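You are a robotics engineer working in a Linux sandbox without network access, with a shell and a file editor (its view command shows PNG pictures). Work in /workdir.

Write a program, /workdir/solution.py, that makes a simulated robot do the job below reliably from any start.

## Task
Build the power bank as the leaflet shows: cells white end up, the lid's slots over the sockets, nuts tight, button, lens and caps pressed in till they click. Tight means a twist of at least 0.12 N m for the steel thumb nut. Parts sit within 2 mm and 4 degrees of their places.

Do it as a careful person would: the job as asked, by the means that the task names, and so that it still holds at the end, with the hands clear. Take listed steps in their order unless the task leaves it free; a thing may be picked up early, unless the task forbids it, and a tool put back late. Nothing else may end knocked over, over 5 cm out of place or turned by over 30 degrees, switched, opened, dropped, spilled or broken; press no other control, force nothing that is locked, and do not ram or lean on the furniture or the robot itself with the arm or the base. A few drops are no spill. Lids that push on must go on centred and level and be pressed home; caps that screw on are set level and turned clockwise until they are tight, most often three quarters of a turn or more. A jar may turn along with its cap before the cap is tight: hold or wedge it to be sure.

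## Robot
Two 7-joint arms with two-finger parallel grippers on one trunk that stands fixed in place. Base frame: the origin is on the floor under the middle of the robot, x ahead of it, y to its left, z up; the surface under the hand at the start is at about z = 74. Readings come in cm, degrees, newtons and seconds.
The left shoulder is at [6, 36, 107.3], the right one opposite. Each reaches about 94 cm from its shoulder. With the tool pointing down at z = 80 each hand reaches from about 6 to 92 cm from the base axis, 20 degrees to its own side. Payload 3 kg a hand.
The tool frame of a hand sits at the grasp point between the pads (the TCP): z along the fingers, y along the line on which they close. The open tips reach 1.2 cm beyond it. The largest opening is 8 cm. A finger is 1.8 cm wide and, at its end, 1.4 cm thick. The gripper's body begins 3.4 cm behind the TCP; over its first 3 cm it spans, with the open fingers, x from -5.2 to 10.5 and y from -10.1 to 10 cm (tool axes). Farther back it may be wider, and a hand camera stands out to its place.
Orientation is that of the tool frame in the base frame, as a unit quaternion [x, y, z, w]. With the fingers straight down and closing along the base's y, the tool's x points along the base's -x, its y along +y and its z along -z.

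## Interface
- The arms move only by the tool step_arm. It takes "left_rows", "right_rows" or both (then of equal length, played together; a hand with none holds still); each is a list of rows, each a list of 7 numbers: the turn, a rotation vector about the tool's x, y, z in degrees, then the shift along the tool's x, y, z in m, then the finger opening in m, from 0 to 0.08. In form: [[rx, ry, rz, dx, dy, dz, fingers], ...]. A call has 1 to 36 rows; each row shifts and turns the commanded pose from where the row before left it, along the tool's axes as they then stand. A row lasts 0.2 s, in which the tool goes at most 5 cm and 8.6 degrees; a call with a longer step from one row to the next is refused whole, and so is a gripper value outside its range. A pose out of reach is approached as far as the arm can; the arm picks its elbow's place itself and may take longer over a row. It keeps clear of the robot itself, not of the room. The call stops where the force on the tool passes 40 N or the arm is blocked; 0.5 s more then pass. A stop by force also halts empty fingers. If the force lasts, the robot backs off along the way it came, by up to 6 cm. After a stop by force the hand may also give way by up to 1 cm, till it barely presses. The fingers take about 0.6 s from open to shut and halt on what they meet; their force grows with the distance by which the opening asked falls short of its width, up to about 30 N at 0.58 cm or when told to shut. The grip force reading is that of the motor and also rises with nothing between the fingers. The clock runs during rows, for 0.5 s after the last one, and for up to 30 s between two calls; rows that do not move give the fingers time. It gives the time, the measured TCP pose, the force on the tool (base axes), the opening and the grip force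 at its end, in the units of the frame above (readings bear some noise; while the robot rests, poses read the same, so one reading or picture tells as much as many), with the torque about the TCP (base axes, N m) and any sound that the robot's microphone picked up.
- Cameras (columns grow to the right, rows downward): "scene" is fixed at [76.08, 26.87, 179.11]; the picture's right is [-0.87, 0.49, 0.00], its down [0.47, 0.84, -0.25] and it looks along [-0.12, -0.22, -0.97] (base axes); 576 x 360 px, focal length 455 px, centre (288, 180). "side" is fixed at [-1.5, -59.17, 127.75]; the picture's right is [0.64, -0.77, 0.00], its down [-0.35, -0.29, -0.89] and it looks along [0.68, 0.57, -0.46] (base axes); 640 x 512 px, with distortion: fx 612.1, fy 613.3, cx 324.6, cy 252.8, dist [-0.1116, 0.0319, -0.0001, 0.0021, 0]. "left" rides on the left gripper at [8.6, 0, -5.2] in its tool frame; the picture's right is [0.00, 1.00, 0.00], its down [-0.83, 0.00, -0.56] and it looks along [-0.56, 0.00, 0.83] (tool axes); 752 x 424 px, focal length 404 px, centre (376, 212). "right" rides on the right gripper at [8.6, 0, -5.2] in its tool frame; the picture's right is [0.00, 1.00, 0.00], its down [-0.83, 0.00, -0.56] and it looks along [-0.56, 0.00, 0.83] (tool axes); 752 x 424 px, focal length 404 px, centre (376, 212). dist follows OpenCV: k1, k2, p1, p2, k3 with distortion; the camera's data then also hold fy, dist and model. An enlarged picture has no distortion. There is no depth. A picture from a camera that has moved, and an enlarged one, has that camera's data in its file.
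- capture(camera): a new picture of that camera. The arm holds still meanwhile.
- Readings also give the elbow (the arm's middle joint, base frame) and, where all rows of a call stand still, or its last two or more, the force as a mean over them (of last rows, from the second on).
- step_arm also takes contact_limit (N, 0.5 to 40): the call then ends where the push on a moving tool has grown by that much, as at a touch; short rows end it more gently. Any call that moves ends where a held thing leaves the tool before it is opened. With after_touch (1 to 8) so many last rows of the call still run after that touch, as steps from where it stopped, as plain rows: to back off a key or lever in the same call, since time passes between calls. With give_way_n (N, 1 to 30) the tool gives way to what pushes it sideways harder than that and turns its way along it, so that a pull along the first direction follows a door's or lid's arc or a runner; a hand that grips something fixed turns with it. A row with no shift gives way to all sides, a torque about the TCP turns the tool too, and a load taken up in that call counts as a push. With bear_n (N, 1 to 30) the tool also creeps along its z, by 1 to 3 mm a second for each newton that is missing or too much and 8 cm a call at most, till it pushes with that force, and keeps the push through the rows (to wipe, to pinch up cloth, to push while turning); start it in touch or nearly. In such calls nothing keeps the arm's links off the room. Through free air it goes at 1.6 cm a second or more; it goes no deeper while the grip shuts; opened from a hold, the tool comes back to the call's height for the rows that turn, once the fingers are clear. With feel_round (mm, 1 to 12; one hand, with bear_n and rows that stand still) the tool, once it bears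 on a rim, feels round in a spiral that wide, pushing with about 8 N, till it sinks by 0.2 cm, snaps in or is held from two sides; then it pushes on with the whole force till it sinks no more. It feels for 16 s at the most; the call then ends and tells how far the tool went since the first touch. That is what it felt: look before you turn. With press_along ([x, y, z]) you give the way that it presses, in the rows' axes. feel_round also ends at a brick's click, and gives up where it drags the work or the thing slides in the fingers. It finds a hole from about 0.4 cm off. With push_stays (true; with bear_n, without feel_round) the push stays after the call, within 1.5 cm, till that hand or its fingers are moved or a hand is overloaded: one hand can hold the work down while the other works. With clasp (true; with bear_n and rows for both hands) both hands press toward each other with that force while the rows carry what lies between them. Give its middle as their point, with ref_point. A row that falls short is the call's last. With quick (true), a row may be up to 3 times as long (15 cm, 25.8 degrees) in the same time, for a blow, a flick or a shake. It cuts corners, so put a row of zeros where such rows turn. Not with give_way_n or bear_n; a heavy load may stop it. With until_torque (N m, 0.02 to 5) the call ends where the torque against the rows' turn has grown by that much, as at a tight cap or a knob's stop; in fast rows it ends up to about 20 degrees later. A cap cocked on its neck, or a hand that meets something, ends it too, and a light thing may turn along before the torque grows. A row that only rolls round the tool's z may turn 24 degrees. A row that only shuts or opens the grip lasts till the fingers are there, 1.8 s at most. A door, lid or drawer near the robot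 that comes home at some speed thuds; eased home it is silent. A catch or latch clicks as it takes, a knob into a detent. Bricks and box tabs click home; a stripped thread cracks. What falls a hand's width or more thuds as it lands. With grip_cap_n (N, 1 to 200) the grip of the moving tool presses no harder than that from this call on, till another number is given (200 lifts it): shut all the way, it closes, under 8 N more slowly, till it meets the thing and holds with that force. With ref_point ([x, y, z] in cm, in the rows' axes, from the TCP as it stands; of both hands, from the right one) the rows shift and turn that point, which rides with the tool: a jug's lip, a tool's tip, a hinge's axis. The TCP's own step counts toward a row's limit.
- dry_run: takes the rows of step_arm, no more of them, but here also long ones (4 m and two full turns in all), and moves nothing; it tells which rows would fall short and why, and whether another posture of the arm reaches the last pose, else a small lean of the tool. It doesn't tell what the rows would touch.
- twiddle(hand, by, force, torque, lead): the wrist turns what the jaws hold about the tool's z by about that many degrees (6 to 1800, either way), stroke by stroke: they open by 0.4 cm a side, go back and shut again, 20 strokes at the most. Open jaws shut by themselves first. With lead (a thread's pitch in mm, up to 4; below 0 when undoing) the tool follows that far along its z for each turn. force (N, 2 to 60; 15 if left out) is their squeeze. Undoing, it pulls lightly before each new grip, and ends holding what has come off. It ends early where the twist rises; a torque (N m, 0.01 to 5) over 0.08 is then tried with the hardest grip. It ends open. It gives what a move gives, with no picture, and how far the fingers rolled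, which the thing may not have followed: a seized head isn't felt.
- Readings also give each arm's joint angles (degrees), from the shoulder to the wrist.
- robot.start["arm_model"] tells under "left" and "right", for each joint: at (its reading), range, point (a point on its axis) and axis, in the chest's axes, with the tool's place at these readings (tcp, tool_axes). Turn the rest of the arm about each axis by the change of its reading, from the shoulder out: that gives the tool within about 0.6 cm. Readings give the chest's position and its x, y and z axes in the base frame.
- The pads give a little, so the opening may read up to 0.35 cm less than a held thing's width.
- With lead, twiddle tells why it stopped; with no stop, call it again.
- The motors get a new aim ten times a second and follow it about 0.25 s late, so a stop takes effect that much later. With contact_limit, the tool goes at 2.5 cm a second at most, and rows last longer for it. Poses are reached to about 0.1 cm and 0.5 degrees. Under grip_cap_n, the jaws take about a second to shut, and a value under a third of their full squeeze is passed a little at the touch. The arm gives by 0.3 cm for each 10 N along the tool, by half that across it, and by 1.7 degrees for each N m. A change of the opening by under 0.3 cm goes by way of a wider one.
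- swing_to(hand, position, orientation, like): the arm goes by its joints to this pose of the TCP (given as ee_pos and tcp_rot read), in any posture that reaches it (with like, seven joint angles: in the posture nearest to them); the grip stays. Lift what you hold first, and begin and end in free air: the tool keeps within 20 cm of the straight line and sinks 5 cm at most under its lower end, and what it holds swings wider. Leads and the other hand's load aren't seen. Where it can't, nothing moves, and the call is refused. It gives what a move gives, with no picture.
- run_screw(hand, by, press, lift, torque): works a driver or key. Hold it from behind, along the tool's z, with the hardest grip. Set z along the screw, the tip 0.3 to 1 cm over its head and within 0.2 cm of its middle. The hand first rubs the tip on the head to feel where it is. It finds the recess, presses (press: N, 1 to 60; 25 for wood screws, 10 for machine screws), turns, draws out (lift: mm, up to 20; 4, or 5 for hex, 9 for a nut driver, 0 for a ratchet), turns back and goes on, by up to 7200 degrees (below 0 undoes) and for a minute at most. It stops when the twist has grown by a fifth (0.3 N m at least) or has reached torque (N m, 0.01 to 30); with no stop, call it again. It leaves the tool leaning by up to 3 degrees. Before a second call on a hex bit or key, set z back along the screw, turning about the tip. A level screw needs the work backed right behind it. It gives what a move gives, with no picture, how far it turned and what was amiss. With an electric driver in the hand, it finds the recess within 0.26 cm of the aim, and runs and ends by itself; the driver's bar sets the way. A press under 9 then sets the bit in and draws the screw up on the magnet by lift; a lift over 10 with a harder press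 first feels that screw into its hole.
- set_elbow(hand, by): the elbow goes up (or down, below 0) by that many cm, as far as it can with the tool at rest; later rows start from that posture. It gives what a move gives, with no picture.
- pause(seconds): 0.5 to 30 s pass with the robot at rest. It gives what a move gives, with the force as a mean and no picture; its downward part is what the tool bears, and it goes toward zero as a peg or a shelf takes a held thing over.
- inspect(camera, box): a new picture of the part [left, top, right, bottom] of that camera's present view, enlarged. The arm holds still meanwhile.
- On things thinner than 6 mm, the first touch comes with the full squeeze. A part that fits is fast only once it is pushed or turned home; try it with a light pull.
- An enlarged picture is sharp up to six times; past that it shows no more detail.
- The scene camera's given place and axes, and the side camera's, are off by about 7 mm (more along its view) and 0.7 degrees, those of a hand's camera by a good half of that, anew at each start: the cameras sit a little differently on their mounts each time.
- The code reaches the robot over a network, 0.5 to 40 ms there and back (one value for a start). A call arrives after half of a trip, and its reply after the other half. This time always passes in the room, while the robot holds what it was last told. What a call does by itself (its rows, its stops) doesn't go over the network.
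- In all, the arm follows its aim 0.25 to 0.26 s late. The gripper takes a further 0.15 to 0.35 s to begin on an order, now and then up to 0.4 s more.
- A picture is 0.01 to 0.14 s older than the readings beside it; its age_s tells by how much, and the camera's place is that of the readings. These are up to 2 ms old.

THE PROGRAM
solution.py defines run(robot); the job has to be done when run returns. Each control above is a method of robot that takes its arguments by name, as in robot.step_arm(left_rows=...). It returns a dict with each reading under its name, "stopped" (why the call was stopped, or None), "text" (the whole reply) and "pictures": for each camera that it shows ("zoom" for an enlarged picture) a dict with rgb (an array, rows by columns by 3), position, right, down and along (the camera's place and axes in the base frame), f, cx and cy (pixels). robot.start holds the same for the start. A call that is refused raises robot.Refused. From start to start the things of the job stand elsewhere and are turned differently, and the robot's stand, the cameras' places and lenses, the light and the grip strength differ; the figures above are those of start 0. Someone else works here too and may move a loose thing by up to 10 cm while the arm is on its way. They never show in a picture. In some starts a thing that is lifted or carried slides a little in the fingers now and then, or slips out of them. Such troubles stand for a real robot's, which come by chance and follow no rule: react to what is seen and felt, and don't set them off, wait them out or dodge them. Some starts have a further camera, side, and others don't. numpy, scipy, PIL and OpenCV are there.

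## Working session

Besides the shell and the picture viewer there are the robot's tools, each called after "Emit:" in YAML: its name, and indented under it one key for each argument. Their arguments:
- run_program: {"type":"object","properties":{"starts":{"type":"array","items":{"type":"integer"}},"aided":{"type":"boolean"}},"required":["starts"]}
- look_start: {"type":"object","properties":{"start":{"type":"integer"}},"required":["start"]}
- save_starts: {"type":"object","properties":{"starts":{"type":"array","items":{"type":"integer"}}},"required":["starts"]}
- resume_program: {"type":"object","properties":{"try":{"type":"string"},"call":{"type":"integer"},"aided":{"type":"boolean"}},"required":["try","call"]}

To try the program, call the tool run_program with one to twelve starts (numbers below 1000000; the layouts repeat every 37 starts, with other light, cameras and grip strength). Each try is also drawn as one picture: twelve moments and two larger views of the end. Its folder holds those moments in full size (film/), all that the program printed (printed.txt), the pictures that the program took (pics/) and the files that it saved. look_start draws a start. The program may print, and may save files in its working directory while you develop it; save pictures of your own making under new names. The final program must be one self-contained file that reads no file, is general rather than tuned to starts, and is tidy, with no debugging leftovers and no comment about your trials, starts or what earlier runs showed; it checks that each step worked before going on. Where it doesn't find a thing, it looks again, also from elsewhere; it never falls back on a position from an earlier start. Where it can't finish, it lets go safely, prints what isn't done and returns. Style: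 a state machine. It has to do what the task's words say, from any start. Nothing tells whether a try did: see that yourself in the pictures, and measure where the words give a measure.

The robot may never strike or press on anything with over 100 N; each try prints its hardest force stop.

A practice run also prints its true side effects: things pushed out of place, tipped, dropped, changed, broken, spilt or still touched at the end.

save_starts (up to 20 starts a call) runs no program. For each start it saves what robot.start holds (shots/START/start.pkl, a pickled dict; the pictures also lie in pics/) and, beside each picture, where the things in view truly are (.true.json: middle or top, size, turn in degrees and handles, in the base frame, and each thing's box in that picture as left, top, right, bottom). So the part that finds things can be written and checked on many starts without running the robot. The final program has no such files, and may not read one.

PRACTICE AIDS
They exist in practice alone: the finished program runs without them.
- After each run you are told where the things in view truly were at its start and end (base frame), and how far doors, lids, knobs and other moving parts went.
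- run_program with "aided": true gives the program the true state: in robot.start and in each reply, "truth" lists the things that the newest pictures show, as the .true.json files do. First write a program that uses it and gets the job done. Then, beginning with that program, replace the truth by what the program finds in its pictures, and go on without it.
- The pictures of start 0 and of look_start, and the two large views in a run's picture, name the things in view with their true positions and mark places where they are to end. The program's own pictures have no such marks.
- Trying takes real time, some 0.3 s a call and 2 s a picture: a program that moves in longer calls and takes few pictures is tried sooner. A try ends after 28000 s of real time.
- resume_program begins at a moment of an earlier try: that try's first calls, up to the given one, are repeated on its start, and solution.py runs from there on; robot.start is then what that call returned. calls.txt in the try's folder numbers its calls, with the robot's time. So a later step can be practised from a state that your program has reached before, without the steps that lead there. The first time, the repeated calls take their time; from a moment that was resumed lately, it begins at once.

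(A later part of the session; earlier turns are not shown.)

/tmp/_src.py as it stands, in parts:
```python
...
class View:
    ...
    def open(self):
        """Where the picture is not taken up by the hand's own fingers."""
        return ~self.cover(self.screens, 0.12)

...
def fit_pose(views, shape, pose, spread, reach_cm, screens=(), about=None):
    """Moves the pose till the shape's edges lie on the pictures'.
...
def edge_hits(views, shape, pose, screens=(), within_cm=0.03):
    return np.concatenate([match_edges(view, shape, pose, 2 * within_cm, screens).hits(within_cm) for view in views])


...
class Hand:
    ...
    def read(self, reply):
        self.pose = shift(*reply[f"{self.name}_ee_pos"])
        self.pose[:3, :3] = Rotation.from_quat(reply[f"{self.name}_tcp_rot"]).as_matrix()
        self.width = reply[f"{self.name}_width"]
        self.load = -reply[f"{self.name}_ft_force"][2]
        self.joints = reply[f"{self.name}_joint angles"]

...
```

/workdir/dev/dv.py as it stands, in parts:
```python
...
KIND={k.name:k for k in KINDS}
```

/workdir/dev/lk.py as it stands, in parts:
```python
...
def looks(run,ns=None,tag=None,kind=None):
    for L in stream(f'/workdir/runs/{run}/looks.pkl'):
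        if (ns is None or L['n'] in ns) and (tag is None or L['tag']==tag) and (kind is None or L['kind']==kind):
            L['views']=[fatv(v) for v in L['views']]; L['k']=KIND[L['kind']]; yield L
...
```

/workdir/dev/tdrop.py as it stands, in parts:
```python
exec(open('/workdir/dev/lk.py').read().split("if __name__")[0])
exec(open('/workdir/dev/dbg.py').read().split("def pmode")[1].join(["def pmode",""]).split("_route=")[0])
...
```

```bash
cd /workdir; cat dev/dbg.py; cat dev/lg dev/ev; W=170 dev/lg 052_start333 735 800
```

```text
# ---- debug wrapper ----
import io,resource,traceback,os
class Spy:
    def __init__(s,robot,n=0): s.robot=robot; s.start=robot.start; s.Refused=robot.Refused; s.n=n; s.t=robot.start.get('time_s',0)
    def __getattr__(s,name):
        def f(**k):
            s.n+=1
            if time.time()-T0>CUT*60: raise TimeoutError('real-time cut-off')
            dropping=name=='step_arm' and inject(k)
            try: r=getattr(s.robot,name)(**k)
            except s.Refused as e: note(f'   #{s.n} {name} REFUSED {e}'); raise
            if dropping: r['stopped']='the held thing left the tool'; r['text']+='\nINJECTED left the tool'
            s.t=r.get('time_s',s.t)
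            if 'truth' in r and r['truth']: s.truth=r['truth']
            if name in('capture','inspect'): return r
            txt=' | '.join(l for l in r['text'].split('\n') if l and not l.startswith(('left_','right_','chest','time_s','truth','left joints','right joints')))
            txt=txt.replace("the force on the tool changed by as much as was asked; the commanded pose now lies on the row's line, as far along as the tool got",'TOUCH')
            if name=='dry_run':
                if 'every row is in reach' not in txt: note(f'   #{s.n} dry {txt[:260]}')
                return r
            hs=[h for h in('left','right') if h+'_rows' in k or k.get('hand')==h]; o={a:b for a,b in k.items() if not a.endswith('_rows') and a!='hand'}
            d=[]
            for h in hs:
                H=getattr(JOB.rig,h); p=np.array(r[h+'_ee_pos'])
                d.append(f"{h[0].upper()}{len(k.get(h+'_rows',[]))} {p[0]:.2f},{p[1]:.2f},{p[2]-74:.2f} err{(p-H.aim[:3,3]).round(2)} F{np.round(r.get(h+'_mean force',r[h+'_ft_force']),1)} w{r[h+'_width']} q{','.join(str(round(a)) for a in r[h+'_joint angles'])}")
            note(f"   #{s.n} {s.t:.0f}s {name[:4]} {' '.join(d)} {o or ''} {txt[:300]}")
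            return r
        return f
T0=time.time(); CUT=40; DROPS={}; TODO=[]
def startno(): return int(os.getcwd().split('start')[-1]) if 'start' in os.getcwd() else 0
def inject(k):
    """TODO: list of (step index, state, share of the way)"""
    J=JOB
    if not J.held or not J.steps: return False
    key=J.held.hand.name+'_rows'; rows=k.get(key,[])
    for item in TODO:
        if item[0]==STEPS.index(J.step) and J.now in item[1] and len(rows)>=8 and 'contact_limit' not in k:
            flat_=[i for i in range(len(rows))]; n=max(1,min(int(item[2]*len(rows)),len(rows)-1,29)); TODO.remove(item)
            wide=min(J.held.hand.width+.7,8)/100; more=(rows[n:n+3]+[[0]*7]*3)[:3]
            k[key]=rows[:n]+[[*r[:6],wide] for r in more]+[[0,0,0,0,0,0,0]]*4; return True
    return False
def note(*a):
    with open('log.txt','a') as f: print(*a,file=f)
def globs():
    g={f'k{i}':k for i,k in enumerate(KINDS)}; g.update({f's{i}':k.shape for i,k in enumerate(KINDS)}); g.update({f'step{i}':s for i,s in enumerate(STEPS)})
    g.update(BASE=BASE,TRAY=TRAY,RACK=RACK,LEAFLET=LEAFLET); return g
def snap(J,state):
    ids={id(v):k for k,v in globs().items()}; ids.update({id(J.rig):'rig',id(J.rig.left):'left',id(J.rig.right):'right'})
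    class P(pickle.Pickler):
        def persistent_id(s,o):
            if isinstance(o,type) and o.__name__ in globals() and globals()[o.__name__] is o and o.__module__==Job.__module__: return 'class:'+o.__name__
            return ids.get(id(o))
        def reducer_override(s,o):
            if type(o).__module__==Job.__module__ and not isinstance(o,type):
                return (object.__new__,(type(o),),o.__dict__)
            return NotImplemented
    b=io.BytesIO(); d={k:v for k,v in J.__dict__.items() if k not in('rig','pictures','trouble') and not callable(v)}
    P(b).dump(dict(job=d,hands={h.name:{k:v for k,v in h.__dict__.items() if k!='rig'} for h in J.rig.hands}))
    with open('states.pkl','ab') as f: pickle.dump((J.rig.robot.n,state,b.getvalue()),f)
def unsnap(J,blob):
    g=globs(); g.update(rig=J.rig,left=J.rig.left,right=J.rig.right)
    class U(pickle.Unpickler):
        def persistent_load(s,k): return globals()[k[6:]] if k.startswith('class:') else g[k]
    d=U(io.BytesIO(blob)).load(); J.__dict__.update(d['job'])
    for h in J.rig.hands: h.__dict__.update(d['hands'][h.name])
def stream(path):
    with open(path,'rb') as f:
        while True:
            try: yield pickle.load(f)
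            except EOFError: return
def shot(tag,views,kind,before,after,score):
    vs=[dict(view=1,png=cv2.imencode('.jpg',v.rgb,[1,96,cv2.IMWRITE_JPEG_SAMPLING_FACTOR,cv2.IMWRITE_JPEG_SAMPLING_FACTOR_444])[1].tobytes(),f=v.f,cx=v.centre[0]+.5,cy=v.centre[1]+.5,tool=v.tool,mount=inverse(v.tool)@v.pose,width=getattr(v,'width',8)) for v in views]
    with open('looks.pkl','ab') as f: pickle.dump(dict(n=JOB.rig.robot.n,tag=tag,views=vs,kind=kind.name,before=before,after=after,score=score),f)
    note(f"  look#{JOB.rig.robot.n} {tag} {kind.name} score {score:.2f} moved",None if after is None else np.r_[after[:3,3]-before[:3,3],untwist(after@inverse(before))[3:]].round(2))
RECENT=[]
_pic2=Hand.picture
def _picture2(self,box=None):
    v=_pic2(self,box); RECENT.append(v); del RECENT[:-4]; return v
Hand.picture=_picture2
def pmode(p):
    u=p.pose[2,:3]; k=np.abs(u).argmax(); return ('+-'[int(u[k]<0)]+'xyz'[k])+('' if abs(u[k])>.997 else f'~{math.degrees(math.acos(abs(u[k]))):.0f}')
def mdesc(m): return f"{m.name}{m.hand.name[0].upper()}t{angle_between(m.tool[:3,2],-EZ):.0f}y{tool_yaw(m.tool):.0f}o{m.opening:.2f}^{m.rise:.2f}c{m.cost:.1f}"
_route=next_route
def next_route(*a,**k):
    r=_route(*a,**k); note('  route',r and (r[0].part.kind.name,pmode(r[0].part),r[0].part.middle.round(2)),r and ' > '.join(map(mdesc,r))); return r
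def run(robot):
    global JOB
    n=0
    if RESUME:
        n,sname,blob=[x for x in stream(f'/workdir/{RESUME[0]}/states.pkl') if x[0]==RESUME[1]][RESUME[2] if len(RESUME)>2 else -1]
        fake=dict(f=403.7,cx=376,cy=212,rgb=np.zeros((424,752,3))); robot.start['pictures']=dict(left=fake,right=fake)
    J=JOB=Job(Spy(robot,n)); events=[]
    if RESUME:
        unsnap(J,blob)
        for h in J.rig.hands: h.read(robot.start)
    if not RESUME and (keepsteps:=PART.get(int(os.getcwd().split('start')[-1]) if 'start' in os.getcwd() else 0,PART.get(None))):
        J.steps=[STEPS[k] for k in keepsteps]; ts0=J.take_stock
    instrument(J); TODO.extend(DROPS.get(startno(),DROPS.get(None,[]))); J.now=''
    def wrapstate(name):
        f=getattr(J,name)
        def g():
            kn=J.step.kind.name if J.steps else ''
            note(f"== #{J.rig.robot.n} {J.rig.robot.t:.0f}s cpu{time.process_time():.0f} {name} {kn}({STEPS.index(J.step) if J.steps else 20})")
            J.now=name
            if name in SNAPS: snap(J,name)
            try: return f()
            except Setback as e:
                note('!! SETBACK',e); events.append(f'#{J.rig.robot.n} {str(e)[:75]}')
                if SKIP and 'no way' in str(e) and J.step.kind.small and not J.held: J.steps.pop(0); return J.choose
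                raise
            except J.rig.robot.Refused as e: events.append(f'#{J.rig.robot.n} refused {e}'); raise
        g.__name__=name; setattr(J,name,g)
    for name in STATES:
        if hasattr(J,name): wrapstate(name)
    if RESUME: J.survey,first=getattr(J,sname),J.survey; old=J.survey; J.survey=lambda:(setattr(J,'survey',first),old)[1]
    try: J.run()
    except Exception: print(traceback.format_exc()[-900:])
    try: judge(robot)
    except Exception: print(traceback.format_exc()[-300:])
    print(f'{J.rig.robot.t:.0f}s calls {J.rig.robot.n} cpu {time.process_time():.0f} MB {resource.getrusage(0).ru_maxrss//1000}',*events[:8],sep='; ')
def judge(robot):
    T=robot.capture(camera='scene').get('truth')
    if not T or JOB.steps: return
    keep('end',T); D=JOB.bench.base; out=[]; h=JOB.rig.right; top=apply(JOB.datum,(0,0,10.1))
    JOB.travel(h,h.seeing(top,24,tipped(0,0),180) if h.reaches(h.seeing(top,24,tipped(0,0),180)) else h.seeing(top,24,tipped(30,15),30))
    h.zoom(apply(JOB.datum,[(x,y,10.1) for x in(-2,2) for y in(-2,2)]),1.); keep('endview',RECENT[-1]); T2=getattr(JOB.rig.robot,'truth',[]); JOB.park(h)
    T=T+[t for t in T2 if t['name'] not in [u['name'] for u in T]]
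    for nm,kind in(('power button',BUTTON),('torch lens',LENS),('dust cap',CAP),('steel thumb nut',NUT),('power bank lid',LID),('lithium cell',CELL),('upright charging board',CHARGER),('contact bar',BAR),('socket board',SOCKET_BOARD),('aluminium sleeve',SLEEVE)):
        for t in T:
            if t['name']==nm:
                off=min((apply(inverse(D),t['centre'])-s.place-kind.middle for s in STEPS if s.kind is kind),key=np.linalg.norm)
                bad=np.linalg.norm(off)>.19 or t['tilt']>3
                if bad or kind in PLUGS: out.append(f"{kind.name[:3]}{'!' if bad else ''}"+','.join(str(round(10*x)) for x in off)+(f"t{t['tilt']}" if t['tilt'] else ''))
    print('judge',*out)
STATES='survey calibrate take_stock choose examine plan pick measure hand_over put_down drag carry enter go_back tighten press check find_lid recover let_go give_up finish report'.split()
SNAPS={'choose','plan','press','tighten','check','recover','finish','enter','measure'}
def instrument(J):
    ts,hs,mh,fih,hov,inp=J.take_stock,J.has_slid,J.measure_hold,J.fits_in_hand,J.hover,J.in_place; F=[]
    def take_stock():
        J.surveys=getattr(J,'surveys',0)+1; keep('out' if J.surveys==1 else f'out{J.rig.robot.n}',dict(truth=J.rig.robot.start.get('truth'),survey=[dict(hand=h.name,full=w,tiles=t) for h,w,t in J.pictures],cal={h.name:dict(mount=h.mount,base=J.datum) for h in J.rig.hands}))
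        s=ts(); B=J.bench; note('  stock',' '.join(f'{p.kind.name[:4]}{pmode(p)}@{p.middle[0]:.1f},{p.middle[1]:.1f}:{p.score:.2f}' for p in B.loose),'missing',[k.name for k in KINDS if B.missing(k)]); return s
    J.take_stock=take_stock
    def fits(*h):
        F.clear()
        for f in fih(*h): F.append(f); yield f
    J.fits_in_hand=fits
    def has_slid():
        held=J.held; r=hs(); b=max(F,key=lambda f:f[0]); shot('hand',RECENT[-1:],held.kind,held.part.pose,b[1],b[0]); note(f'  as thought {F[0][0]:.2f}','SLID' if r else ''); return r
    J.has_slid=has_slid
    def measure_hold(helper):
        held=J.held; before=held.part.pose; r=mh(helper); b=max(F,key=lambda f:f[0]); shot('two',RECENT[-2:],held.kind,before,b[1],b[0]); pads=held.hand.pose@shift(0,0,.6)
        note(f'  as thought {F[0][0]:.2f}',r,'in tool',untwist(inverse(pads)@held.part.pose@inverse(before)@pads).round(2)); return r
    J.measure_hold=measure_hold
    global fit_part
    _fp=fit_part
    def hover():
        global fit_part
        def fp(views,kind,guess,*a,**k):
            r=_fp(views,kind,guess,*a,**k); shot('hover',views,kind,guess,r.pose,r.score); return r
        fit_part=fp
        try: return hov()
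        finally: fit_part=_fp
    J.hover=hover
    def in_place(views,target,*a,**k):
        r=inp(views,target,*a,**k); shot('place',views,target.kind,target.pose,r and r.pose,r.score if r else 0); return r
    J.in_place=in_place
    _rep=Bench.replace
    def replace(B,suspect,part):
        shot('examine',VIEWS[0] if VIEWS else [],part.kind if part else suspect.kind,suspect.pose,part and part.pose,part.score if part else 0); return _rep(B,suspect,part)
    Bench.replace=replace
    _id=Bench.identify; VIEWS=[]
    def identify(B,views,suspect):
        r=_id(B,views,suspect); VIEWS[:]=[list(views)]; note(f'  identify {len(views)} views {suspect.kind.name}@{suspect.middle.round(1)} s{suspect.score:.2f} -> {r.kind.name}{pmode(r)}@{r.middle.round(1)} {r.score:.2f} col {colour_match(views,r,B.things(but=suspect)):.2f}'); return r
    Bench.identify=identify
RESUME=None; SKIP=False; PART={}
#!/bin/bash
# lg run from to : compact log
awk -v a=$2 -v b=${3:-99999} '{if(match($0,/#[0-9]+/)){n=substr($0,RSTART+1,RLENGTH-1)+0}} n>=a&&n<=b' /workdir/runs/$1/log.txt | sed -E "s/\{.position.*\}//; s/\{.contact_limit.: ([0-9.]+)\}/cl\1/; s/; the commanded pose is now the measured one//; s/ +/ /g; s/\[ /[/g; s/array//; s/stopped in row/@row/; s/ \((left|right) hand\)//" | cut -c1-${W:-210}
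#!/bin/bash
# ev run [from] [to] : only states, routes, looks, troubles
awk -v a=${2:-0} -v b=${3:-99999} '{if(match($0,/#[0-9]+/)){n=substr($0,RSTART+1,RLENGTH-1)+0}} n>=a&&n<=b' /workdir/runs/$1/log.txt | grep -E "${P:-route|look|SLID|!!|stock|heard|left the tool|REFUSED|dry|in tool|recover|measure|drag|put_down}" | sed -E "s/\{.position.*\}//; s/\{.contact_limit.: ([0-9.]+)\}/cl\1/; s/; the commanded pose is now the measured one//; s/ +/ /g; s/\[ /[/g; s/array//; s/stopped in row/@row/; s/ \((left|right) hand\)//; s/q-?[0-9]+(,-?[0-9]+){6}//; s/ cpu[0-9]+//" | cut -c1-${W:-200}
== #741 909s cpu84 take_stock socket board(11)
 stock cap+z@45.3,-18.8:0.95 cap+z@56.1,-2.1:0.93 lid+z@74.5,-25.9:0.92 nut+z@39.2,-23.1:0.79 nut+z@62.9,18.7:0.75 butt-z@54.2,-14.0:0.73 lens-z@50.3,-8.4:0.67 slee+z@77.
== #741 909s cpu89 choose socket board(11)
== #741 909s cpu89 examine socket board(11)
 #742 918s swin L0 42.03,47.98,34.02 err[-40.17 18.96 -3.09] F[0.4 1.6 0.9] w8.01 q-17,-30,-1,147,-1,63,-18 
 #744 920s step L5 42.04,47.98,34.00 err[0.04 -0.02 0. ] F[-0.2 0.1 0.1] w8.01 q-17,-30,-1,147,-1,63,-18 
 #746 925s step R25 74.87,-7.17,14.94 err[-0.15 0.14 -0.12] F[0. 0. -0.4] w7.96 q35,49,-17,74,15,60,-38 
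 #749 929s step R16 73.66,-0.15,14.90 err[0.02 0.03 -0.16] F[-0. 0.1 0.3] w7.96 q47,56,-31,65,28,65,53 
 identify 2 views socket board@[77.9 -3.1 74.4] s0.90 -> socket board-z@[77.9 -3.1 74.4] 0.87 col 0.97
 look#750 examine socket board score 0.87 moved [0.03 -0.05 -0.01 0.27 0.13 180. ]
== #750 929s cpu90 choose socket board(11)
== #750 929s cpu90 plan socket board(11)
 route ('socket board', '-z', ([77.92, -3.11, 74.43])) pickRt15y-1o5.90^0.00c3.5 > hand_overLt90y7o6.20^0.00c4.9 > carryLt0y-90o6.40^0.70c1.8
== #750 929s cpu90 pick socket board(11)
 #752 933s step R11 80.03,-2.95,10.20 err[-0.1 0.22 0. ] F[0.2 0. -0.6] w5.87 q42,62,-26,65,21,44,19 
 look#753 hover socket board score 1.00 moved [0.01 0.01 -0.02 0. 0.02 -0.01]
 #754 935s step R3 80.06,-3.05,10.21 err[-0.09 0.1 0.01] F[0.2 -0.1 0.3] w5.87 q41,62,-26,65,21,44,19 
 #755 939s step R17 80.17,-3.06,2.09 err[0.02 0.09 -0.06] F[0.6 -0.9 0.4] w5.87 q40,72,-26,59,24,41,19 cl4.0 
 #756 941s step R10 80.20,-3.11,1.43 err[0.05 0.04 0.08] F[0.2 0. 0.4] w5.87 q40,73,-25,58,24,40,19 {'contact_limit': np.float64(2.0)} @row 9: TOUCH
 #757 942s step R1 80.19,-3.11,1.43 err[-0.01 0. 0. ] F[-0.1 -0.1 0.1] w4.93 q40,73,-25,58,24,40,19 {'grip_cap_n': 25.0} 
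 #758 944s step R3 80.24,-3.06,2.56 err[0.04 0.05 -0.07] F[0. 0.3 -0.5] w4.93 q40,71,-26,59,24,41,19 
 #759 945s step R4 79.94,-3.17,10.07 err[-0.21 -0.02 -0.13] F[0.4 -0.3 -1.4] w4.93 q42,62,-27,66,22,44,18 
== #759 945s cpu90 plan socket board(11)
 route ('socket board', '-y', ([52. , -2. , 93.2])) hand_overLt90y8o6.20^0.00c4.9 > carryLt0y-90o6.40^0.70c1.8
== #759 945s cpu90 hand_over socket board(11)
 #761 949s step R18 54.22,-2.83,19.08 err[-0.15 -0.11 -0.12] F[-0.8 0.1 -0.2] w4.93 q6,25,12,130,110,76,-69 
 #762 953s swin L0 50.48,9.07,27.72 err[8.48 -38.93 -6.28] F[-0.7 0. -0.1] w8.01 q-73,86,88,149,32,8,-32 
 #764 956s step L6 50.47,9.00,19.05 err[-0.06 -0.04 -0.15] F[-0.2 0. -0.6] w6.18 q-71,92,77,146,28,9,-40 
 #765 958s step L6 51.44,2.10,19.15 err[-0.01 -0.01 -0.05] F[-0. 0. 0.] w6.18 q-59,98,79,140,27,1,-41 
 look#767 two socket board score 0.67 moved [-0.01 -0.04 -0.01 0.16 -0.15 -0.5 ]
 as thought 0.61 True in tool [0. -0.01 -0.07 -0.18 -0.5 -0.12]
 #768 960s step L4 51.44,0.37,18.97 err[-0.06 -0.09 -0.09] F[0.4 -0.2 0.1] w6.18 q-56,99,80,138,33,-1,-47 
 #769 963s step L12 51.90,-2.02,19.09 err[0.07 -0. 0.04] F[0.1 0.1 0.1] w6.18 q-51,99,83,134,43,-2,-55 cl3.0 
 #770 964s step L2 51.80,-2.09,19.06 err[-0.03 -0.07 0.01] F[0.3 -0.4 -0.6] w6.18 q-51,100,83,134,43,-2,-56 cl3.0 
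 #771 965s step L2 51.77,-2.03,19.01 err[-0.06 -0.01 -0.04] F[0.1 0.1 0.3] w6.18 q-51,100,83,134,43,-2,-56 cl3.0 
 #772 966s step L2 51.77,-2.03,19.01 err[-0.06 -0.01 -0.04] F[-0.4 0.6 -0.6] w6.18 q-51,100,83,134,43,-2,-56 cl3.0 
 #773 967s step L2 51.88,-1.99,19.04 err[0.05 0.03 -0.01] F[0.2 0. -0.2] w6.18 q-51,99,83,134,43,-2,-55 cl3.0 
 #774 968s step L1 51.88,-1.99,19.08 err[0.05 0.03 0.03] F[0.1 -0.2 0.4] w4.92 q-51,99,83,134,43,-2,-55 {'grip_cap_n': 25.0} 
 #775 970s step R3 54.23,-2.81,19.06 err[-0.14 -0.09 -0.14] F[-0.2 0.1 -0.4] w6.23 q6,25,12,130,110,76,-69 
 #776 971s step R3 54.09,-4.35,19.08 err[-0.08 -0.15 -0.12] F[-0.5 -0.2 -0.3] w6.23 q5,24,11,132,108,77,-69 
 #777 972s step R2 52.86,-13.27,19.15 err[-0.13 -0.14 -0.05] F[-0.1 -0.1 0. ] w6.23 q-2,21,6,137,99,84,-69 
 #778 973s step R2 52.76,-13.28,28.21 err[-0.23 -0.15 0.01] F[0. 0. -0.5] w6.23 q-2,7,6,141,99,83,-58 
 #779 976s swin R0 41.97,-47.99,33.96 err[-11.02 -34.86 5.76] F[0.2 0.7 -0.7] w6.23 q-18,-30,0,147,0,63,-18 
 #781 978s step R5 42.01,-47.97,33.96 err[0.01 0.03 -0.04] F[0.2 -0.3 -0.2] w6.23 q-18,-30,0,147,0,63,-18 
== #781 978s cpu91 plan socket board(11)
 route ('socket board', '+z', ([68.99, 4.99, 82.37])) carryLt0y-90o6.40^0.68c1.8
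== #781 978s cpu91 carry socket board(11)
 #782 979s step L2 51.88,-1.99,23.69 err[0.05 0.03 -0.02] F[1. -0.7 -0.3] w4.92 q-51,96,88,136,45,-4,-51 
 #783 980s swin L0 52.55,-1.74,23.73 err[0.72 0.28 0.02] F[0.1 -0.3 0.6] w4.92 q-52,94,80,139,-3,-6,-11 
 #785 987s step L29 68.96,4.92,12.12 err[-0.03 -0.01 -0.01] F[0.1 -0.2 -0.6] w4.92 q-9,52,45,88,-41,58,-42 
 look#786 hand socket board score 0.75 moved [0.02 -0.03 -0.09 -0.28 -0.12 -0.09]
 as thought 0.72 
== #786 987s cpu92 enter socket board(11)
 #787 989s step L5 68.98,4.91,11.09 err[-0.01 -0.02 0.01] F[0.3 0.3 -0.1] w4.92 q-8,53,44,87,-42,57,-42 cl4.0 
 #788 992s step L14 68.92,4.90,9.27 err[-0.07 -0.03 0.06] F[0.4 1.3 -0.3] w4.92 q-7,55,43,87,-43,56,-41 cl4.0 
 #789 994s step L3 68.93,4.90,9.27 err[-0.06 -0.03 0.06] F[0.3 0. -0.3] w6.43 q-7,55,43,87,-43,56,-41 
 #790 994s step L2 69.03,4.98,10.35 err[0.04 0.05 0.14] F[0.3 0.5 -0.5] w6.43 q-8,54,44,87,-42,56,-42 
 #791 996s step L4 68.94,4.95,13.23 err[-0.05 0.02 0.02] F[-0.4 -0.1 0.5] w6.43 q-9,51,45,88,-40,58,-42 
== #791 996s cpu92 check socket board(11)
 look#792 place socket board score 0.67 moved [0. -0.03 -0.05 0.05 0.03 -0.11]
== #792 996s cpu92 choose sleeve(12)
== #792 996s cpu92 plan sleeve(12)
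 route ('sleeve', '+z', ([77.51, 24.54, 77.86])) pickLt0y-53o7.37^0.00c0.0 > carryLt0y-90o6.87^0.00c0.8
== #792 996s cpu92 pick sleeve(12)
 #794 998s step L9 77.46,24.58,10.81 err[-0.04 0.04 0.02] F[0.3 0.1 -0.3] w7.41 q-18,53,36,81,-34,57,-27 
 look#795 hover sleeve score 0.82 moved [0.01 0.01 0.01 -0.06 0.01 -0.06]
 #796 999s step L3 77.46,24.56,10.81 err[-0.05 0.01 0. ] F[0. 0.2 -0.1] w7.41 q-18,53,36,81,-34,57,-27 
 #797 1001s step L7 77.41,24.45,7.41 err[-0.1 -0.1 0.1] F[-0.2 -0.8 0.9] w7.41 q-17,57,36,80,-37,55,-26 cl4.0 
 #798 1003s step L5 77.51,24.51,6.92 err[-0. -0.04 0.11] F[0. -0.2 -0.2] w7.41 q-17,57,35,80,-37,54,-26 cl4.0 
 #799 1004s step L2 77.49,24.62,6.82 err[-0.02 0.07 0.01] F[0.1 0.3 -0.5] w7.41 q-17,57,35,80,-37,54,-26 cl4.0 
 #800 1005s step L1 77.48,24.62,6.82 err[-0.03 0.07 0.01] F[-0.1 -0.1 -0.1] w5.98 q-17,57,35,80,-37,54,-26 {'grip_cap_n': 25.0} 
```

```bash
cd /workdir; cat dev/lk.py; cat dev/xl.py | head -60; export OMP_NUM_THREADS=1; python dev/lk.py 052_start333:750,753,767,786,792
```

```text
exec(open('/workdir/dev/dv.py').read())
def stream(path):
    with open(path,'rb') as f:
        while True:
            try: yield pickle.load(f)
            except EOFError: return
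def fatv(o):
    v=View(dict(o,rgb=cv2.imdecode(np.frombuffer(o['png'],np.uint8),1)),o['tool'],o['mount'],[(finger_solids(o['width']),o['tool'])]); v.width=o['width']; return v
def looks(run,ns=None,tag=None,kind=None):
    for L in stream(f'/workdir/runs/{run}/looks.pkl'):
        if (ns is None or L['n'] in ns) and (tag is None or L['tag']==tag) and (kind is None or L['kind']==kind):
            L['views']=[fatv(v) for v in L['views']]; L['k']=KIND[L['kind']]; yield L
def state(run,n,i=-1):
    import io
    g={f'k{i}':k for i,k in enumerate(KINDS)}; g.update({f's{i}':k.shape for i,k in enumerate(KINDS)}); g.update({f'step{i}':s for i,s in enumerate(STEPS)}); g.update(BASE=BASE,TRAY=TRAY,RACK=RACK,LEAFLET=LEAFLET)
    class R:
        Refused=KeyError
        start=dict(pictures={h:dict(f=403.7,cx=376,cy=212,rgb=np.zeros((424,752,3))) for h in('left','right')},**{h+k:v for h in('left','right') for k,v in(('_ee_pos',[42,40,108]),('_tcp_rot',[0,1,0,0]),('_width',8),('_ft_force',[0,0,0]),('_joint angles',[0]*7))})
    J=Job(R); g.update(rig=J.rig,left=J.rig.left,right=J.rig.right)
    class U(pickle.Unpickler):
        def persistent_load(s,k): return globals()[k[6:]] if k.startswith('class:') else g[k]
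    m,name,blob=[x for x in stream(f'/workdir/runs/{run}/states.pkl') if x[0]<=n][i]
    d=U(io.BytesIO(blob)).load(); J.__dict__.update(d['job'])
    for h in J.rig.hands: h.__dict__.update(d['hands'][h.name])
    return J
if __name__=='__main__' and len(sys.argv)>1 and sys.argv[0].endswith('lk.py'):
    ims=[]
    for a in sys.argv[1:]:
        run,ns=a.split(':')
        for L in looks(run,list(map(int,ns.split(',')))):
            for v in L['views']: ims.append(label(overlay(v,[(L['k'].shape,L['before'] if L['after'] is None else L['after'])],gain=1.2),f"{run[-3:]} #{L['n']} {L['tag']} {L['score']:.2f}"))
    grid(ims,2 if len(ims)<=4 else 3,scale=.8 if len(ims)<=4 else .62)
# ---- development helpers (not part of the solution) ----
import pickle,time
np.set_printoptions(precision=3,suppress=True,linewidth=170)
def keep(name,obj):
    def slim(o):
        if isinstance(o,View):
            return dict(view=1,png=cv2.imencode('.png',o.rgb)[1].tobytes(),f=o.f,cx=o.centre[0]+.5,cy=o.centre[1]+.5,tool=o.tool,mount=inverse(o.tool)@o.pose,width=getattr(o,'width',None))
        if isinstance(o,dict): return {k:slim(v) for k,v in o.items()}
        if isinstance(o,(list,tuple)): return [slim(v) for v in o]
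        return o
    pickle.dump(slim(obj),open(name+'.pkl','wb'))
_pic=Hand.picture
def _picture(self,box=None):
    v=_pic(self,box); v.width=self.width; return v
Hand.picture=_picture
def said(rig):
    skip=('left_','right_','chest','time_s','truth','left joints','right joints')
    return ' | '.join(l for l in rig.reply['text'].split('\n') if l and not l.startswith(skip))
def rig0(robot):
    if 'left' not in robot.start.get('pictures',{}):
        fake=dict(f=403.7,cx=376,cy=212,rgb=np.zeros((424,752,3)))
        robot.start['pictures']=dict(left=fake,right=fake)
    rig=Rig(robot); N=rig.left.mount
    rig.right.mount=N@twist([-0.319,-0.071,0.2,0.181,0.167,-0.225]); rig.left.mount=N@twist([-0.211,-0.194,-0.187,-0.015,-0.189,0.022])
    return rig
BASE0=flat(69.003,5.005,74.0,-90.02)
def lift(p,dz): return shift(0,0,dz)@p
def at_z(p,z): return placed(p,np.r_[p[:2,3],z])
def travel(h,goal,z=96,**k):
    z=max(z,goal[2,3]); return h.move(at_z(h.aim,max(z,h.aim[2,3])),at_z(goal,z),goal,**k)
def err(h,goal=None): 
    g=h.aim if goal is None else goal; return np.r_[h.pose[:3,3]-g[:3,3],untwist(h.pose@inverse(g))[3:]]
def log(h,tag,goal=None): print(tag,'z',round(h.pose[2,3]-TABLE,2),'err',err(h,goal).round(2),'F',h.force.round(1),'w',h.width,'gf',h.rig.reply[h.name+'_gripper_force'],'t',h.rig.reply['time_s'],said(h.rig))
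def grip(yaw,tip): return pointing((0,0,tip+FINGER_TIP),-EZ,yaw)
OUT={}
def xpick(h,shape,P,g,wide,tag,spread=[.3,.3,.05,1,1,3],cap=15,rnd=False):
    travel(h,lift(P@g,5),opening=wide,rest=2)
    v=h.zoom(apply(P,shape.skin),.6); Q=fit_pose([v],shape,P,spread,.3); print(tag,'found',untwist(inverse(P)@Q),support([v],shape,Q)); OUT[tag+'_pre']=v
    P=placed(P,Q[:3,3]) if rnd else Q
    goal=P@g
    h.move(lift(goal,.8),pace=2); s=h.move(goal,pace=.4,contact_limit=5); log(h,'at')
    h.move(opening=0,rest=1,grip_cap_n=cap); log(h,'shut')
    g=inverse(P)@h.pose; g[1,3]=0 if abs(g[1,1])>.9 else g[1,3]
    h.move(lift(h.aim,2),pace=1); 
    return g
def xinhand(h,shape,g,tag,spread=[.2,.1,.1,2,2,2]):
    P=h.pose@inverse(g); v=h.zoom(apply(P,shape.skin),.4); OUT[tag+'_in']=v
    Q=fit_pose([v],shape,P,spread,.2); print(tag,'in hand',untwist(inverse(P)@Q),support([v],shape,Q)); OUT[tag+'_inpose']=Q
    return inverse(Q)@h.pose
def xput(h,shape,S,g,tag,entry,release,wide,limit=4,spread=[.2,.1,.1,2,2,2]):
    travel(h,lift(S@g,entry+1.5),rest=2,pace=3,z=max(96,(S@g)[2,3]+entry+2))
    g=xinhand(h,shape,g,tag,spread); goal=S@g
    h.move(lift(goal,entry+.5),pace=1); h.move(lift(goal,entry+.2),pace=.2); log(h,'near')
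    s=h.move(lift(goal,release),pace=0.15 if entry-release<2 else .3,contact_limit=limit); log(h,'down',goal)
    if wide is not None:
        h.move(opening=wide,rest=3); h.move(lift(h.aim,4),pace=1.5,rest=2); xcheck(h,shape,S,tag)
    return g
def xcheck(h,shape,S,tag):
    v=h.zoom(apply(S,shape.skin),.6); OUT[tag+'_seat']=v
    Q=fit_pose([v],shape,S,[.15,.15,.3,1,1,1],.3); print(tag,'seated',untwist(inverse(S)@Q),support([v],shape,Q))
```

View /workdir/v/a.png

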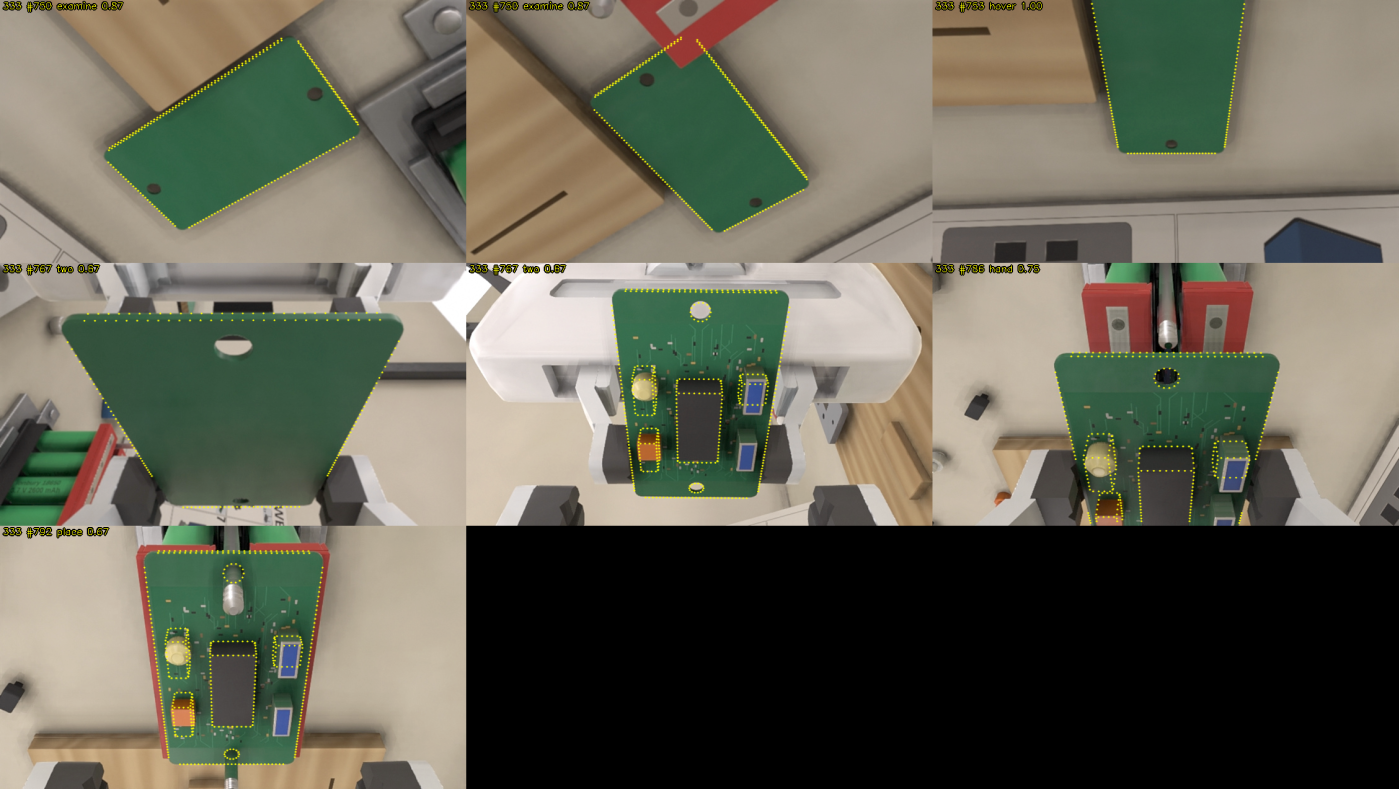

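```bash
cd /workdir; export OMP_NUM_THREADS=1; cat > /tmp/way.py <<'E'
import sys; sys.argv=['x']
exec(open('/workdir/dev/lk.py').read())
import glob,os
for kn in('socket board','lid'):
  print(kn,[ (Rotation.from_matrix(m[:3,:3]).as_rotvec(degrees=True).round()) for m in KIND[kn].mistakes])
for run in sorted(os.listdir('/workdir/runs')):
    if run[:3] not in('051','052'): continue
    out=[]
    for L in looks(run):
        if L['kind'] in('socket board','lid') and L['tag'] in('hand','two','place') and L['after'] is not None:
            k=L['k']; v=L['views']; sc=[]
            def ev(pose):
                pose=fit_pose(v,k.shape,pose,[.05,.05,.05,.5,.5,.5],.1,sc); h=edge_hits(v,k.shape,pose,sc,.05); return (h-.45).sum(),h.mean()
            e=[ev(L['after']@m) for m in [np.eye(4)]+k.mistakes]
            out.append(f"{L['kind'][0]}{L['tag'][0]}{L['n']}:{L['score']:.2f} "+'/'.join(f'{a:.0f}' for a,b in e))
    print(run[-3:],' | '.join(out))
E
python /tmp/way.py
```

```text
socket board [array([180.,   0.,   0.]), array([  0., 180.,   0.]), array([  0.,   0., 180.])]
lid [array([180.,   0.,   0.]), array([  0., 180.,   0.]), array([  0.,   0., 180.])]
319 sh497:0.89 127/-34/-34/83 | st504:0.88 235/-88/-109/176 | sh510:0.88 126/-32/-32/81 | sp516:0.90 197/75/75/118 | lh603:0.96 147/44/83/75 | lp611:0.99 202/97/135/128
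320 sh494:0.85 103/-24/-24/63 | sp503:0.88 189/78/78/117 | lh555:0.91 134/31/70/66 | lp570:0.99 199/98/132/123
321 sh506:0.90 115/-24/-24/71 | sp516:0.92 203/78/78/131
322 sh435:0.92 115/-30/-30/79 | sp442:0.91 197/77/77/122 | lh485:0.89 126/33/67/67 | lp493:0.99 206/101/140/134
323 sh473:0.96 100/-11/-11/83 | sp483:0.91 202/75/75/122 | lh534:1.00 112/51/76/78 | lp545:1.00 197/95/134/122
324 sh509:0.34 57/87/81/7 | st516:0.75 202/-81/-29/158 | sh522:0.91 157/-20/-10/86 | sp528:0.81 125/80/80/66 | lh574:0.99 151/49/88/83 | lp581:1.00 203/105/138/128
325 sh495:0.83 91/-30/-30/65 | sp503:0.90 204/78/78/118 | lh581:0.82 97/24/54/49 | lp591:0.97 191/90/125/117
326 sh572:0.89 92/-17/-17/74 | sp579:0.90 201/76/76/123 | lh631:0.89 108/32/63/61 | lp641:0.98 203/100/136/131
327 sh974:0.94 122/-18/-18/82 | sp981:0.91 202/77/77/122 | lh1075:0.93 134/36/70/64 | lp1089:0.99 202/102/135/132
328 st572:0.78 264/-101/7/148 | sh589:0.93 138/-18/-18/87 | sp595:0.91 199/38/38/125 | lh701:0.92 138/36/75/68 | lp708:1.00 203/99/136/130
329 sh703:0.84 114/-27/-27/75 | sp710:0.92 205/80/80/123 | lh751:0.82 126/20/60/53 | lp757:0.97 197/92/132/121
330 sh584:0.91 161/-37/-37/105 | sp590:0.91 203/75/75/113 | lh724:0.95 153/51/88/80 | lp737:0.99 201/102/137/131
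331 sh513:0.92 190/-31/-41/99 | sh536:0.88 160/-29/-16/78 | sp546:0.81 192/61/61/77
332 sh764:0.92 117/-10/-10/78 | sp771:0.90 200/76/76/122 | lh1097:0.97 137/45/75/81 | lp1105:0.98 197/96/134/123
333 st767:0.67 186/-116/-202/276 | sh786:0.75 101/-15/-15/139 | sp792:0.67 119/76/76/198 | lh891:0.86 124/24/64/53 | lp901:0.99 192/92/130/125
334 
```

```bash
cd /workdir; W=190 dev/ev 052_start331 560 900
```

```text
 look#560 hand sleeve score 0.66 moved [0. -0.01 0.02 -0.11 0.03 0.18]
 look#572 place sleeve score 0.89 moved [0.02 0.04 -0.02 -0.25 0.06 -0.2 ]
 route ('lid', '+z', ([78.77, -29.03, 76.52])) pickRt0y90o7.40^0.00c0.8 > carryRt0y90o7.40^0.00c0.6
 look#580 hover lid score 1.00 moved [0.04 -0.06 0.02 0.02 0.01 0.01]
 route ('lid', '+z', ([74. , 0. , 83.22])) carryRt0y90o7.40^0.00c0.6
 #588 786s step R16 74.14,0.04,13.40 err[0.14 0.01 0.6 ] F[0.2 0.1 -0. ] w0.01  INJECTED left the tool
!! SETBACK the right hand was stopped on its way: the held thing left the tool
== #588 786s recover lid(13)
== #626 804s take_stock lid(13)
 stock cap+z@70.3,-43.9:0.78 cap+z@75.5,-39.5:0.75 lens-z@70.6,-39.2:0.69 nut+z@54.7,-4.7:0.64 butt-z@48.6,-19.0:0.62 nut+z@62.9,-0.1:0.55 lid+z@81.3,-7.8:0.42 missing []
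 look#635 examine lid score 0.96 moved [0.05 -0.08 -0.09 -9.15 -0.15 0.12]
 route ('lid', '+z~9', ([81.36, -7.79, 75.55])) pickRt5y126o7.40^0.00c17.6 > put_downRt5y81o7.40^0.00c5.6
 look#638 hover lid score 0.99 moved [0.02 -0.02 -0.01 0.06 0.06 0.04]
!! SETBACK the right hand didn't get hold of the lid
== #645 851s recover lid(13)
== #683 870s take_stock lid(13)
 stock cap+z@70.3,-43.9:0.99 cap+z@75.5,-39.5:0.91 nut+z@62.9,-0.1:0.74 lens-z@70.6,-39.2:0.68 butt-z@48.6,-19.0:0.66 nut+z@54.7,-4.7:0.65 lid+z@83.9,-4.9:0.93 missing []
 look#692 examine lid score 0.98 moved [0.03 0.1 -0.01 0.04 -0.01 0.27]
 route ('lid', '+z', ([83.9 , -4.82, 74.34])) pickRt31y177o7.70^0.00c23.4 > put_downRt31y87o7.70^0.00c6.2
 look#695 hover lid score 0.93 moved [0.05 -0.05 -0.01 -0.03 0.01 -0.07]
!! SETBACK the right hand didn't get hold of the lid
== #701 908s recover lid(13)
== #739 928s take_stock lid(13)
 stock cap+z@75.5,-39.5:0.92 cap+z@70.3,-43.9:0.86 butt-z@48.6,-19.0:0.71 nut+z@54.7,-4.7:0.64 lens-z@70.6,-39.2:0.63 nut+z@62.9,-0.1:0.61 lid+z@82.3,-2.2:0.84 missing []
 look#748 examine lid score 0.95 moved [0.08 -0.03 0.01 -0. 0.03 0.17]
 route None None
!! SETBACK there is no way to get the lid to its place
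== #748 950s recover lid(13)
== #785 968s take_stock lid(13)
 stock cap+z@75.5,-39.5:0.96 lid+z@82.4,-2.3:0.88 cap+z@70.3,-43.9:0.84 nut+z@54.7,-4.7:0.76 butt-z@48.6,-19.0:0.75 nut+z@62.9,-0.1:0.75 lens-z@70.6,-39.2:0.61 missing []
 route None None
!! SETBACK there is no way to get the lid to its place
== #785 968s recover lid(13)
== #824 994s take_stock lid(13)
 stock cap+z@75.5,-39.5:0.98 cap+z@70.3,-43.9:0.96 lid+z@82.4,-2.3:0.85 butt-z@48.6,-19.0:0.73 nut+z@62.9,-0.1:0.71 lens-z@70.6,-39.2:0.69 nut+z@54.7,-4.7:0.69 missing []
 route None None
!! SETBACK there is no way to get the lid to its place
== #824 994s recover lid(13)
== #863 1020s take_stock lid(13)
 stock cap+z@75.5,-39.5:0.98 cap+z@70.3,-43.9:0.90 lid+z@82.4,-2.3:0.83 nut+z@54.7,-4.7:0.76 nut+z@62.9,-0.1:0.62 lens-z@70.6,-39.2:0.61 butt-z@48.6,-19.0:0.58 missing []
 route None None
!! SETBACK there is no way to get the lid to its place
== #863 1020s recover lid(13)
```

```bash
cd /workdir; export OMP_NUM_THREADS=1; W=170 dev/lg 052_start331 636 645;  W=170 dev/lg 052_start331 693 701; python dev/lk.py 052_start331:635,638,692,695,748
```

```text
 #637 838s step R20 82.23,-9.15,10.38 err[-0.04 0.05 0.18] F[0.2 0.1 -0.2] w7.38 q35,69,-32,50,32,63,-116 
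 look#638 hover lid score 0.99 moved [0.02 -0.02 -0.01 0.06 0.06 0.04]
 #639 839s step R3 82.23,-9.15,10.38 err[-0.06 0.07 0.18] F[0.5 0.1 0.1] w7.38 q35,69,-32,50,32,63,-116 
 #640 840s step R2 82.26,-9.21,10.18 err[-0.03 0.01 -0.02] F[-0.1 0. -0.4] w7.38 q35,69,-32,50,32,63,-116 
 #641 844s step R14 82.26,-9.29,3.25 err[-0.03 -0.07 -0.27] F[-0.6 -0.5 -0.1] w7.38 q33,77,-29,44,31,59,-115 cl4.0 
 #642 845s step R5 82.25,-9.26,3.03 err[-0.04 -0.04 0.01] F[0.7 0.1 -0.1] w7.38 q32,77,-29,44,31,59,-115 cl4.0 @row 4: TOUCH
 #643 848s step R1 82.26,-9.30,3.00 err[0.01 -0.04 -0.03] F[-0. 0. 1.4] w0.03 q32,77,-29,44,31,59,-115 {'grip_cap_n': 25.0} 
 #644 850s step R3 82.26,-9.29,3.03 err[0.01 -0.03 0. ] F[0. 0.3 0.2] w7.43 q32,77,-29,44,31,59,-115 
 #645 851s step R1 82.26,-9.29,3.03 err[0.01 -0.03 0. ] F[-0.2 0.6 0.3] w7.43 q32,77,-29,44,31,59,-115 
!! SETBACK the right hand didn't get hold of the lid
== #645 851s cpu88 recover lid(13)
 #694 895s step R24 86.81,-6.36,10.21 err[0. -0.02 0.01] F[0.4 0.2 0.1] w7.68 q38,69,-28,59,20,28,-160 
 look#695 hover lid score 0.93 moved [0.05 -0.05 -0.01 -0.03 0.01 -0.07]
 #696 897s step R3 86.89,-6.40,10.18 err[0.03 -0.01 -0.02] F[0. -0.1 0.2] w7.68 q38,69,-28,59,20,28,-160 
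 #697 900s step R17 86.90,-6.38,2.14 err[0.04 0.01 -0.05] F[-0.2 0.3 0. ] w7.68 q34,81,-26,48,18,26,-156 cl4.0 
 #698 902s step R5 86.92,-6.35,1.68 err[0.06 0.04 -0.01] F[0.2 0. -0.5] w7.68 q34,82,-26,47,18,26,-156 cl4.0 
 #699 906s step R1 86.90,-6.32,1.66 err[0.04 0.07 -0.03] F[1. -0.3 1.5] w0.01 q35,82,-28,46,21,27,-156 {'grip_cap_n': 25.0} 
 #700 908s step R3 86.90,-6.32,1.67 err[0.04 0.07 -0.02] F[-0. -0.1 -0. ] w7.75 q35,82,-28,46,21,27,-156 
 #701 908s step R1 86.90,-6.32,1.67 err[0.04 0.07 -0.02] F[0. 0.2 0.1] w7.75 q35,82,-28,46,21,27,-156 
!! SETBACK the right hand didn't get hold of the lid
== #701 908s cpu96 recover lid(13)
```

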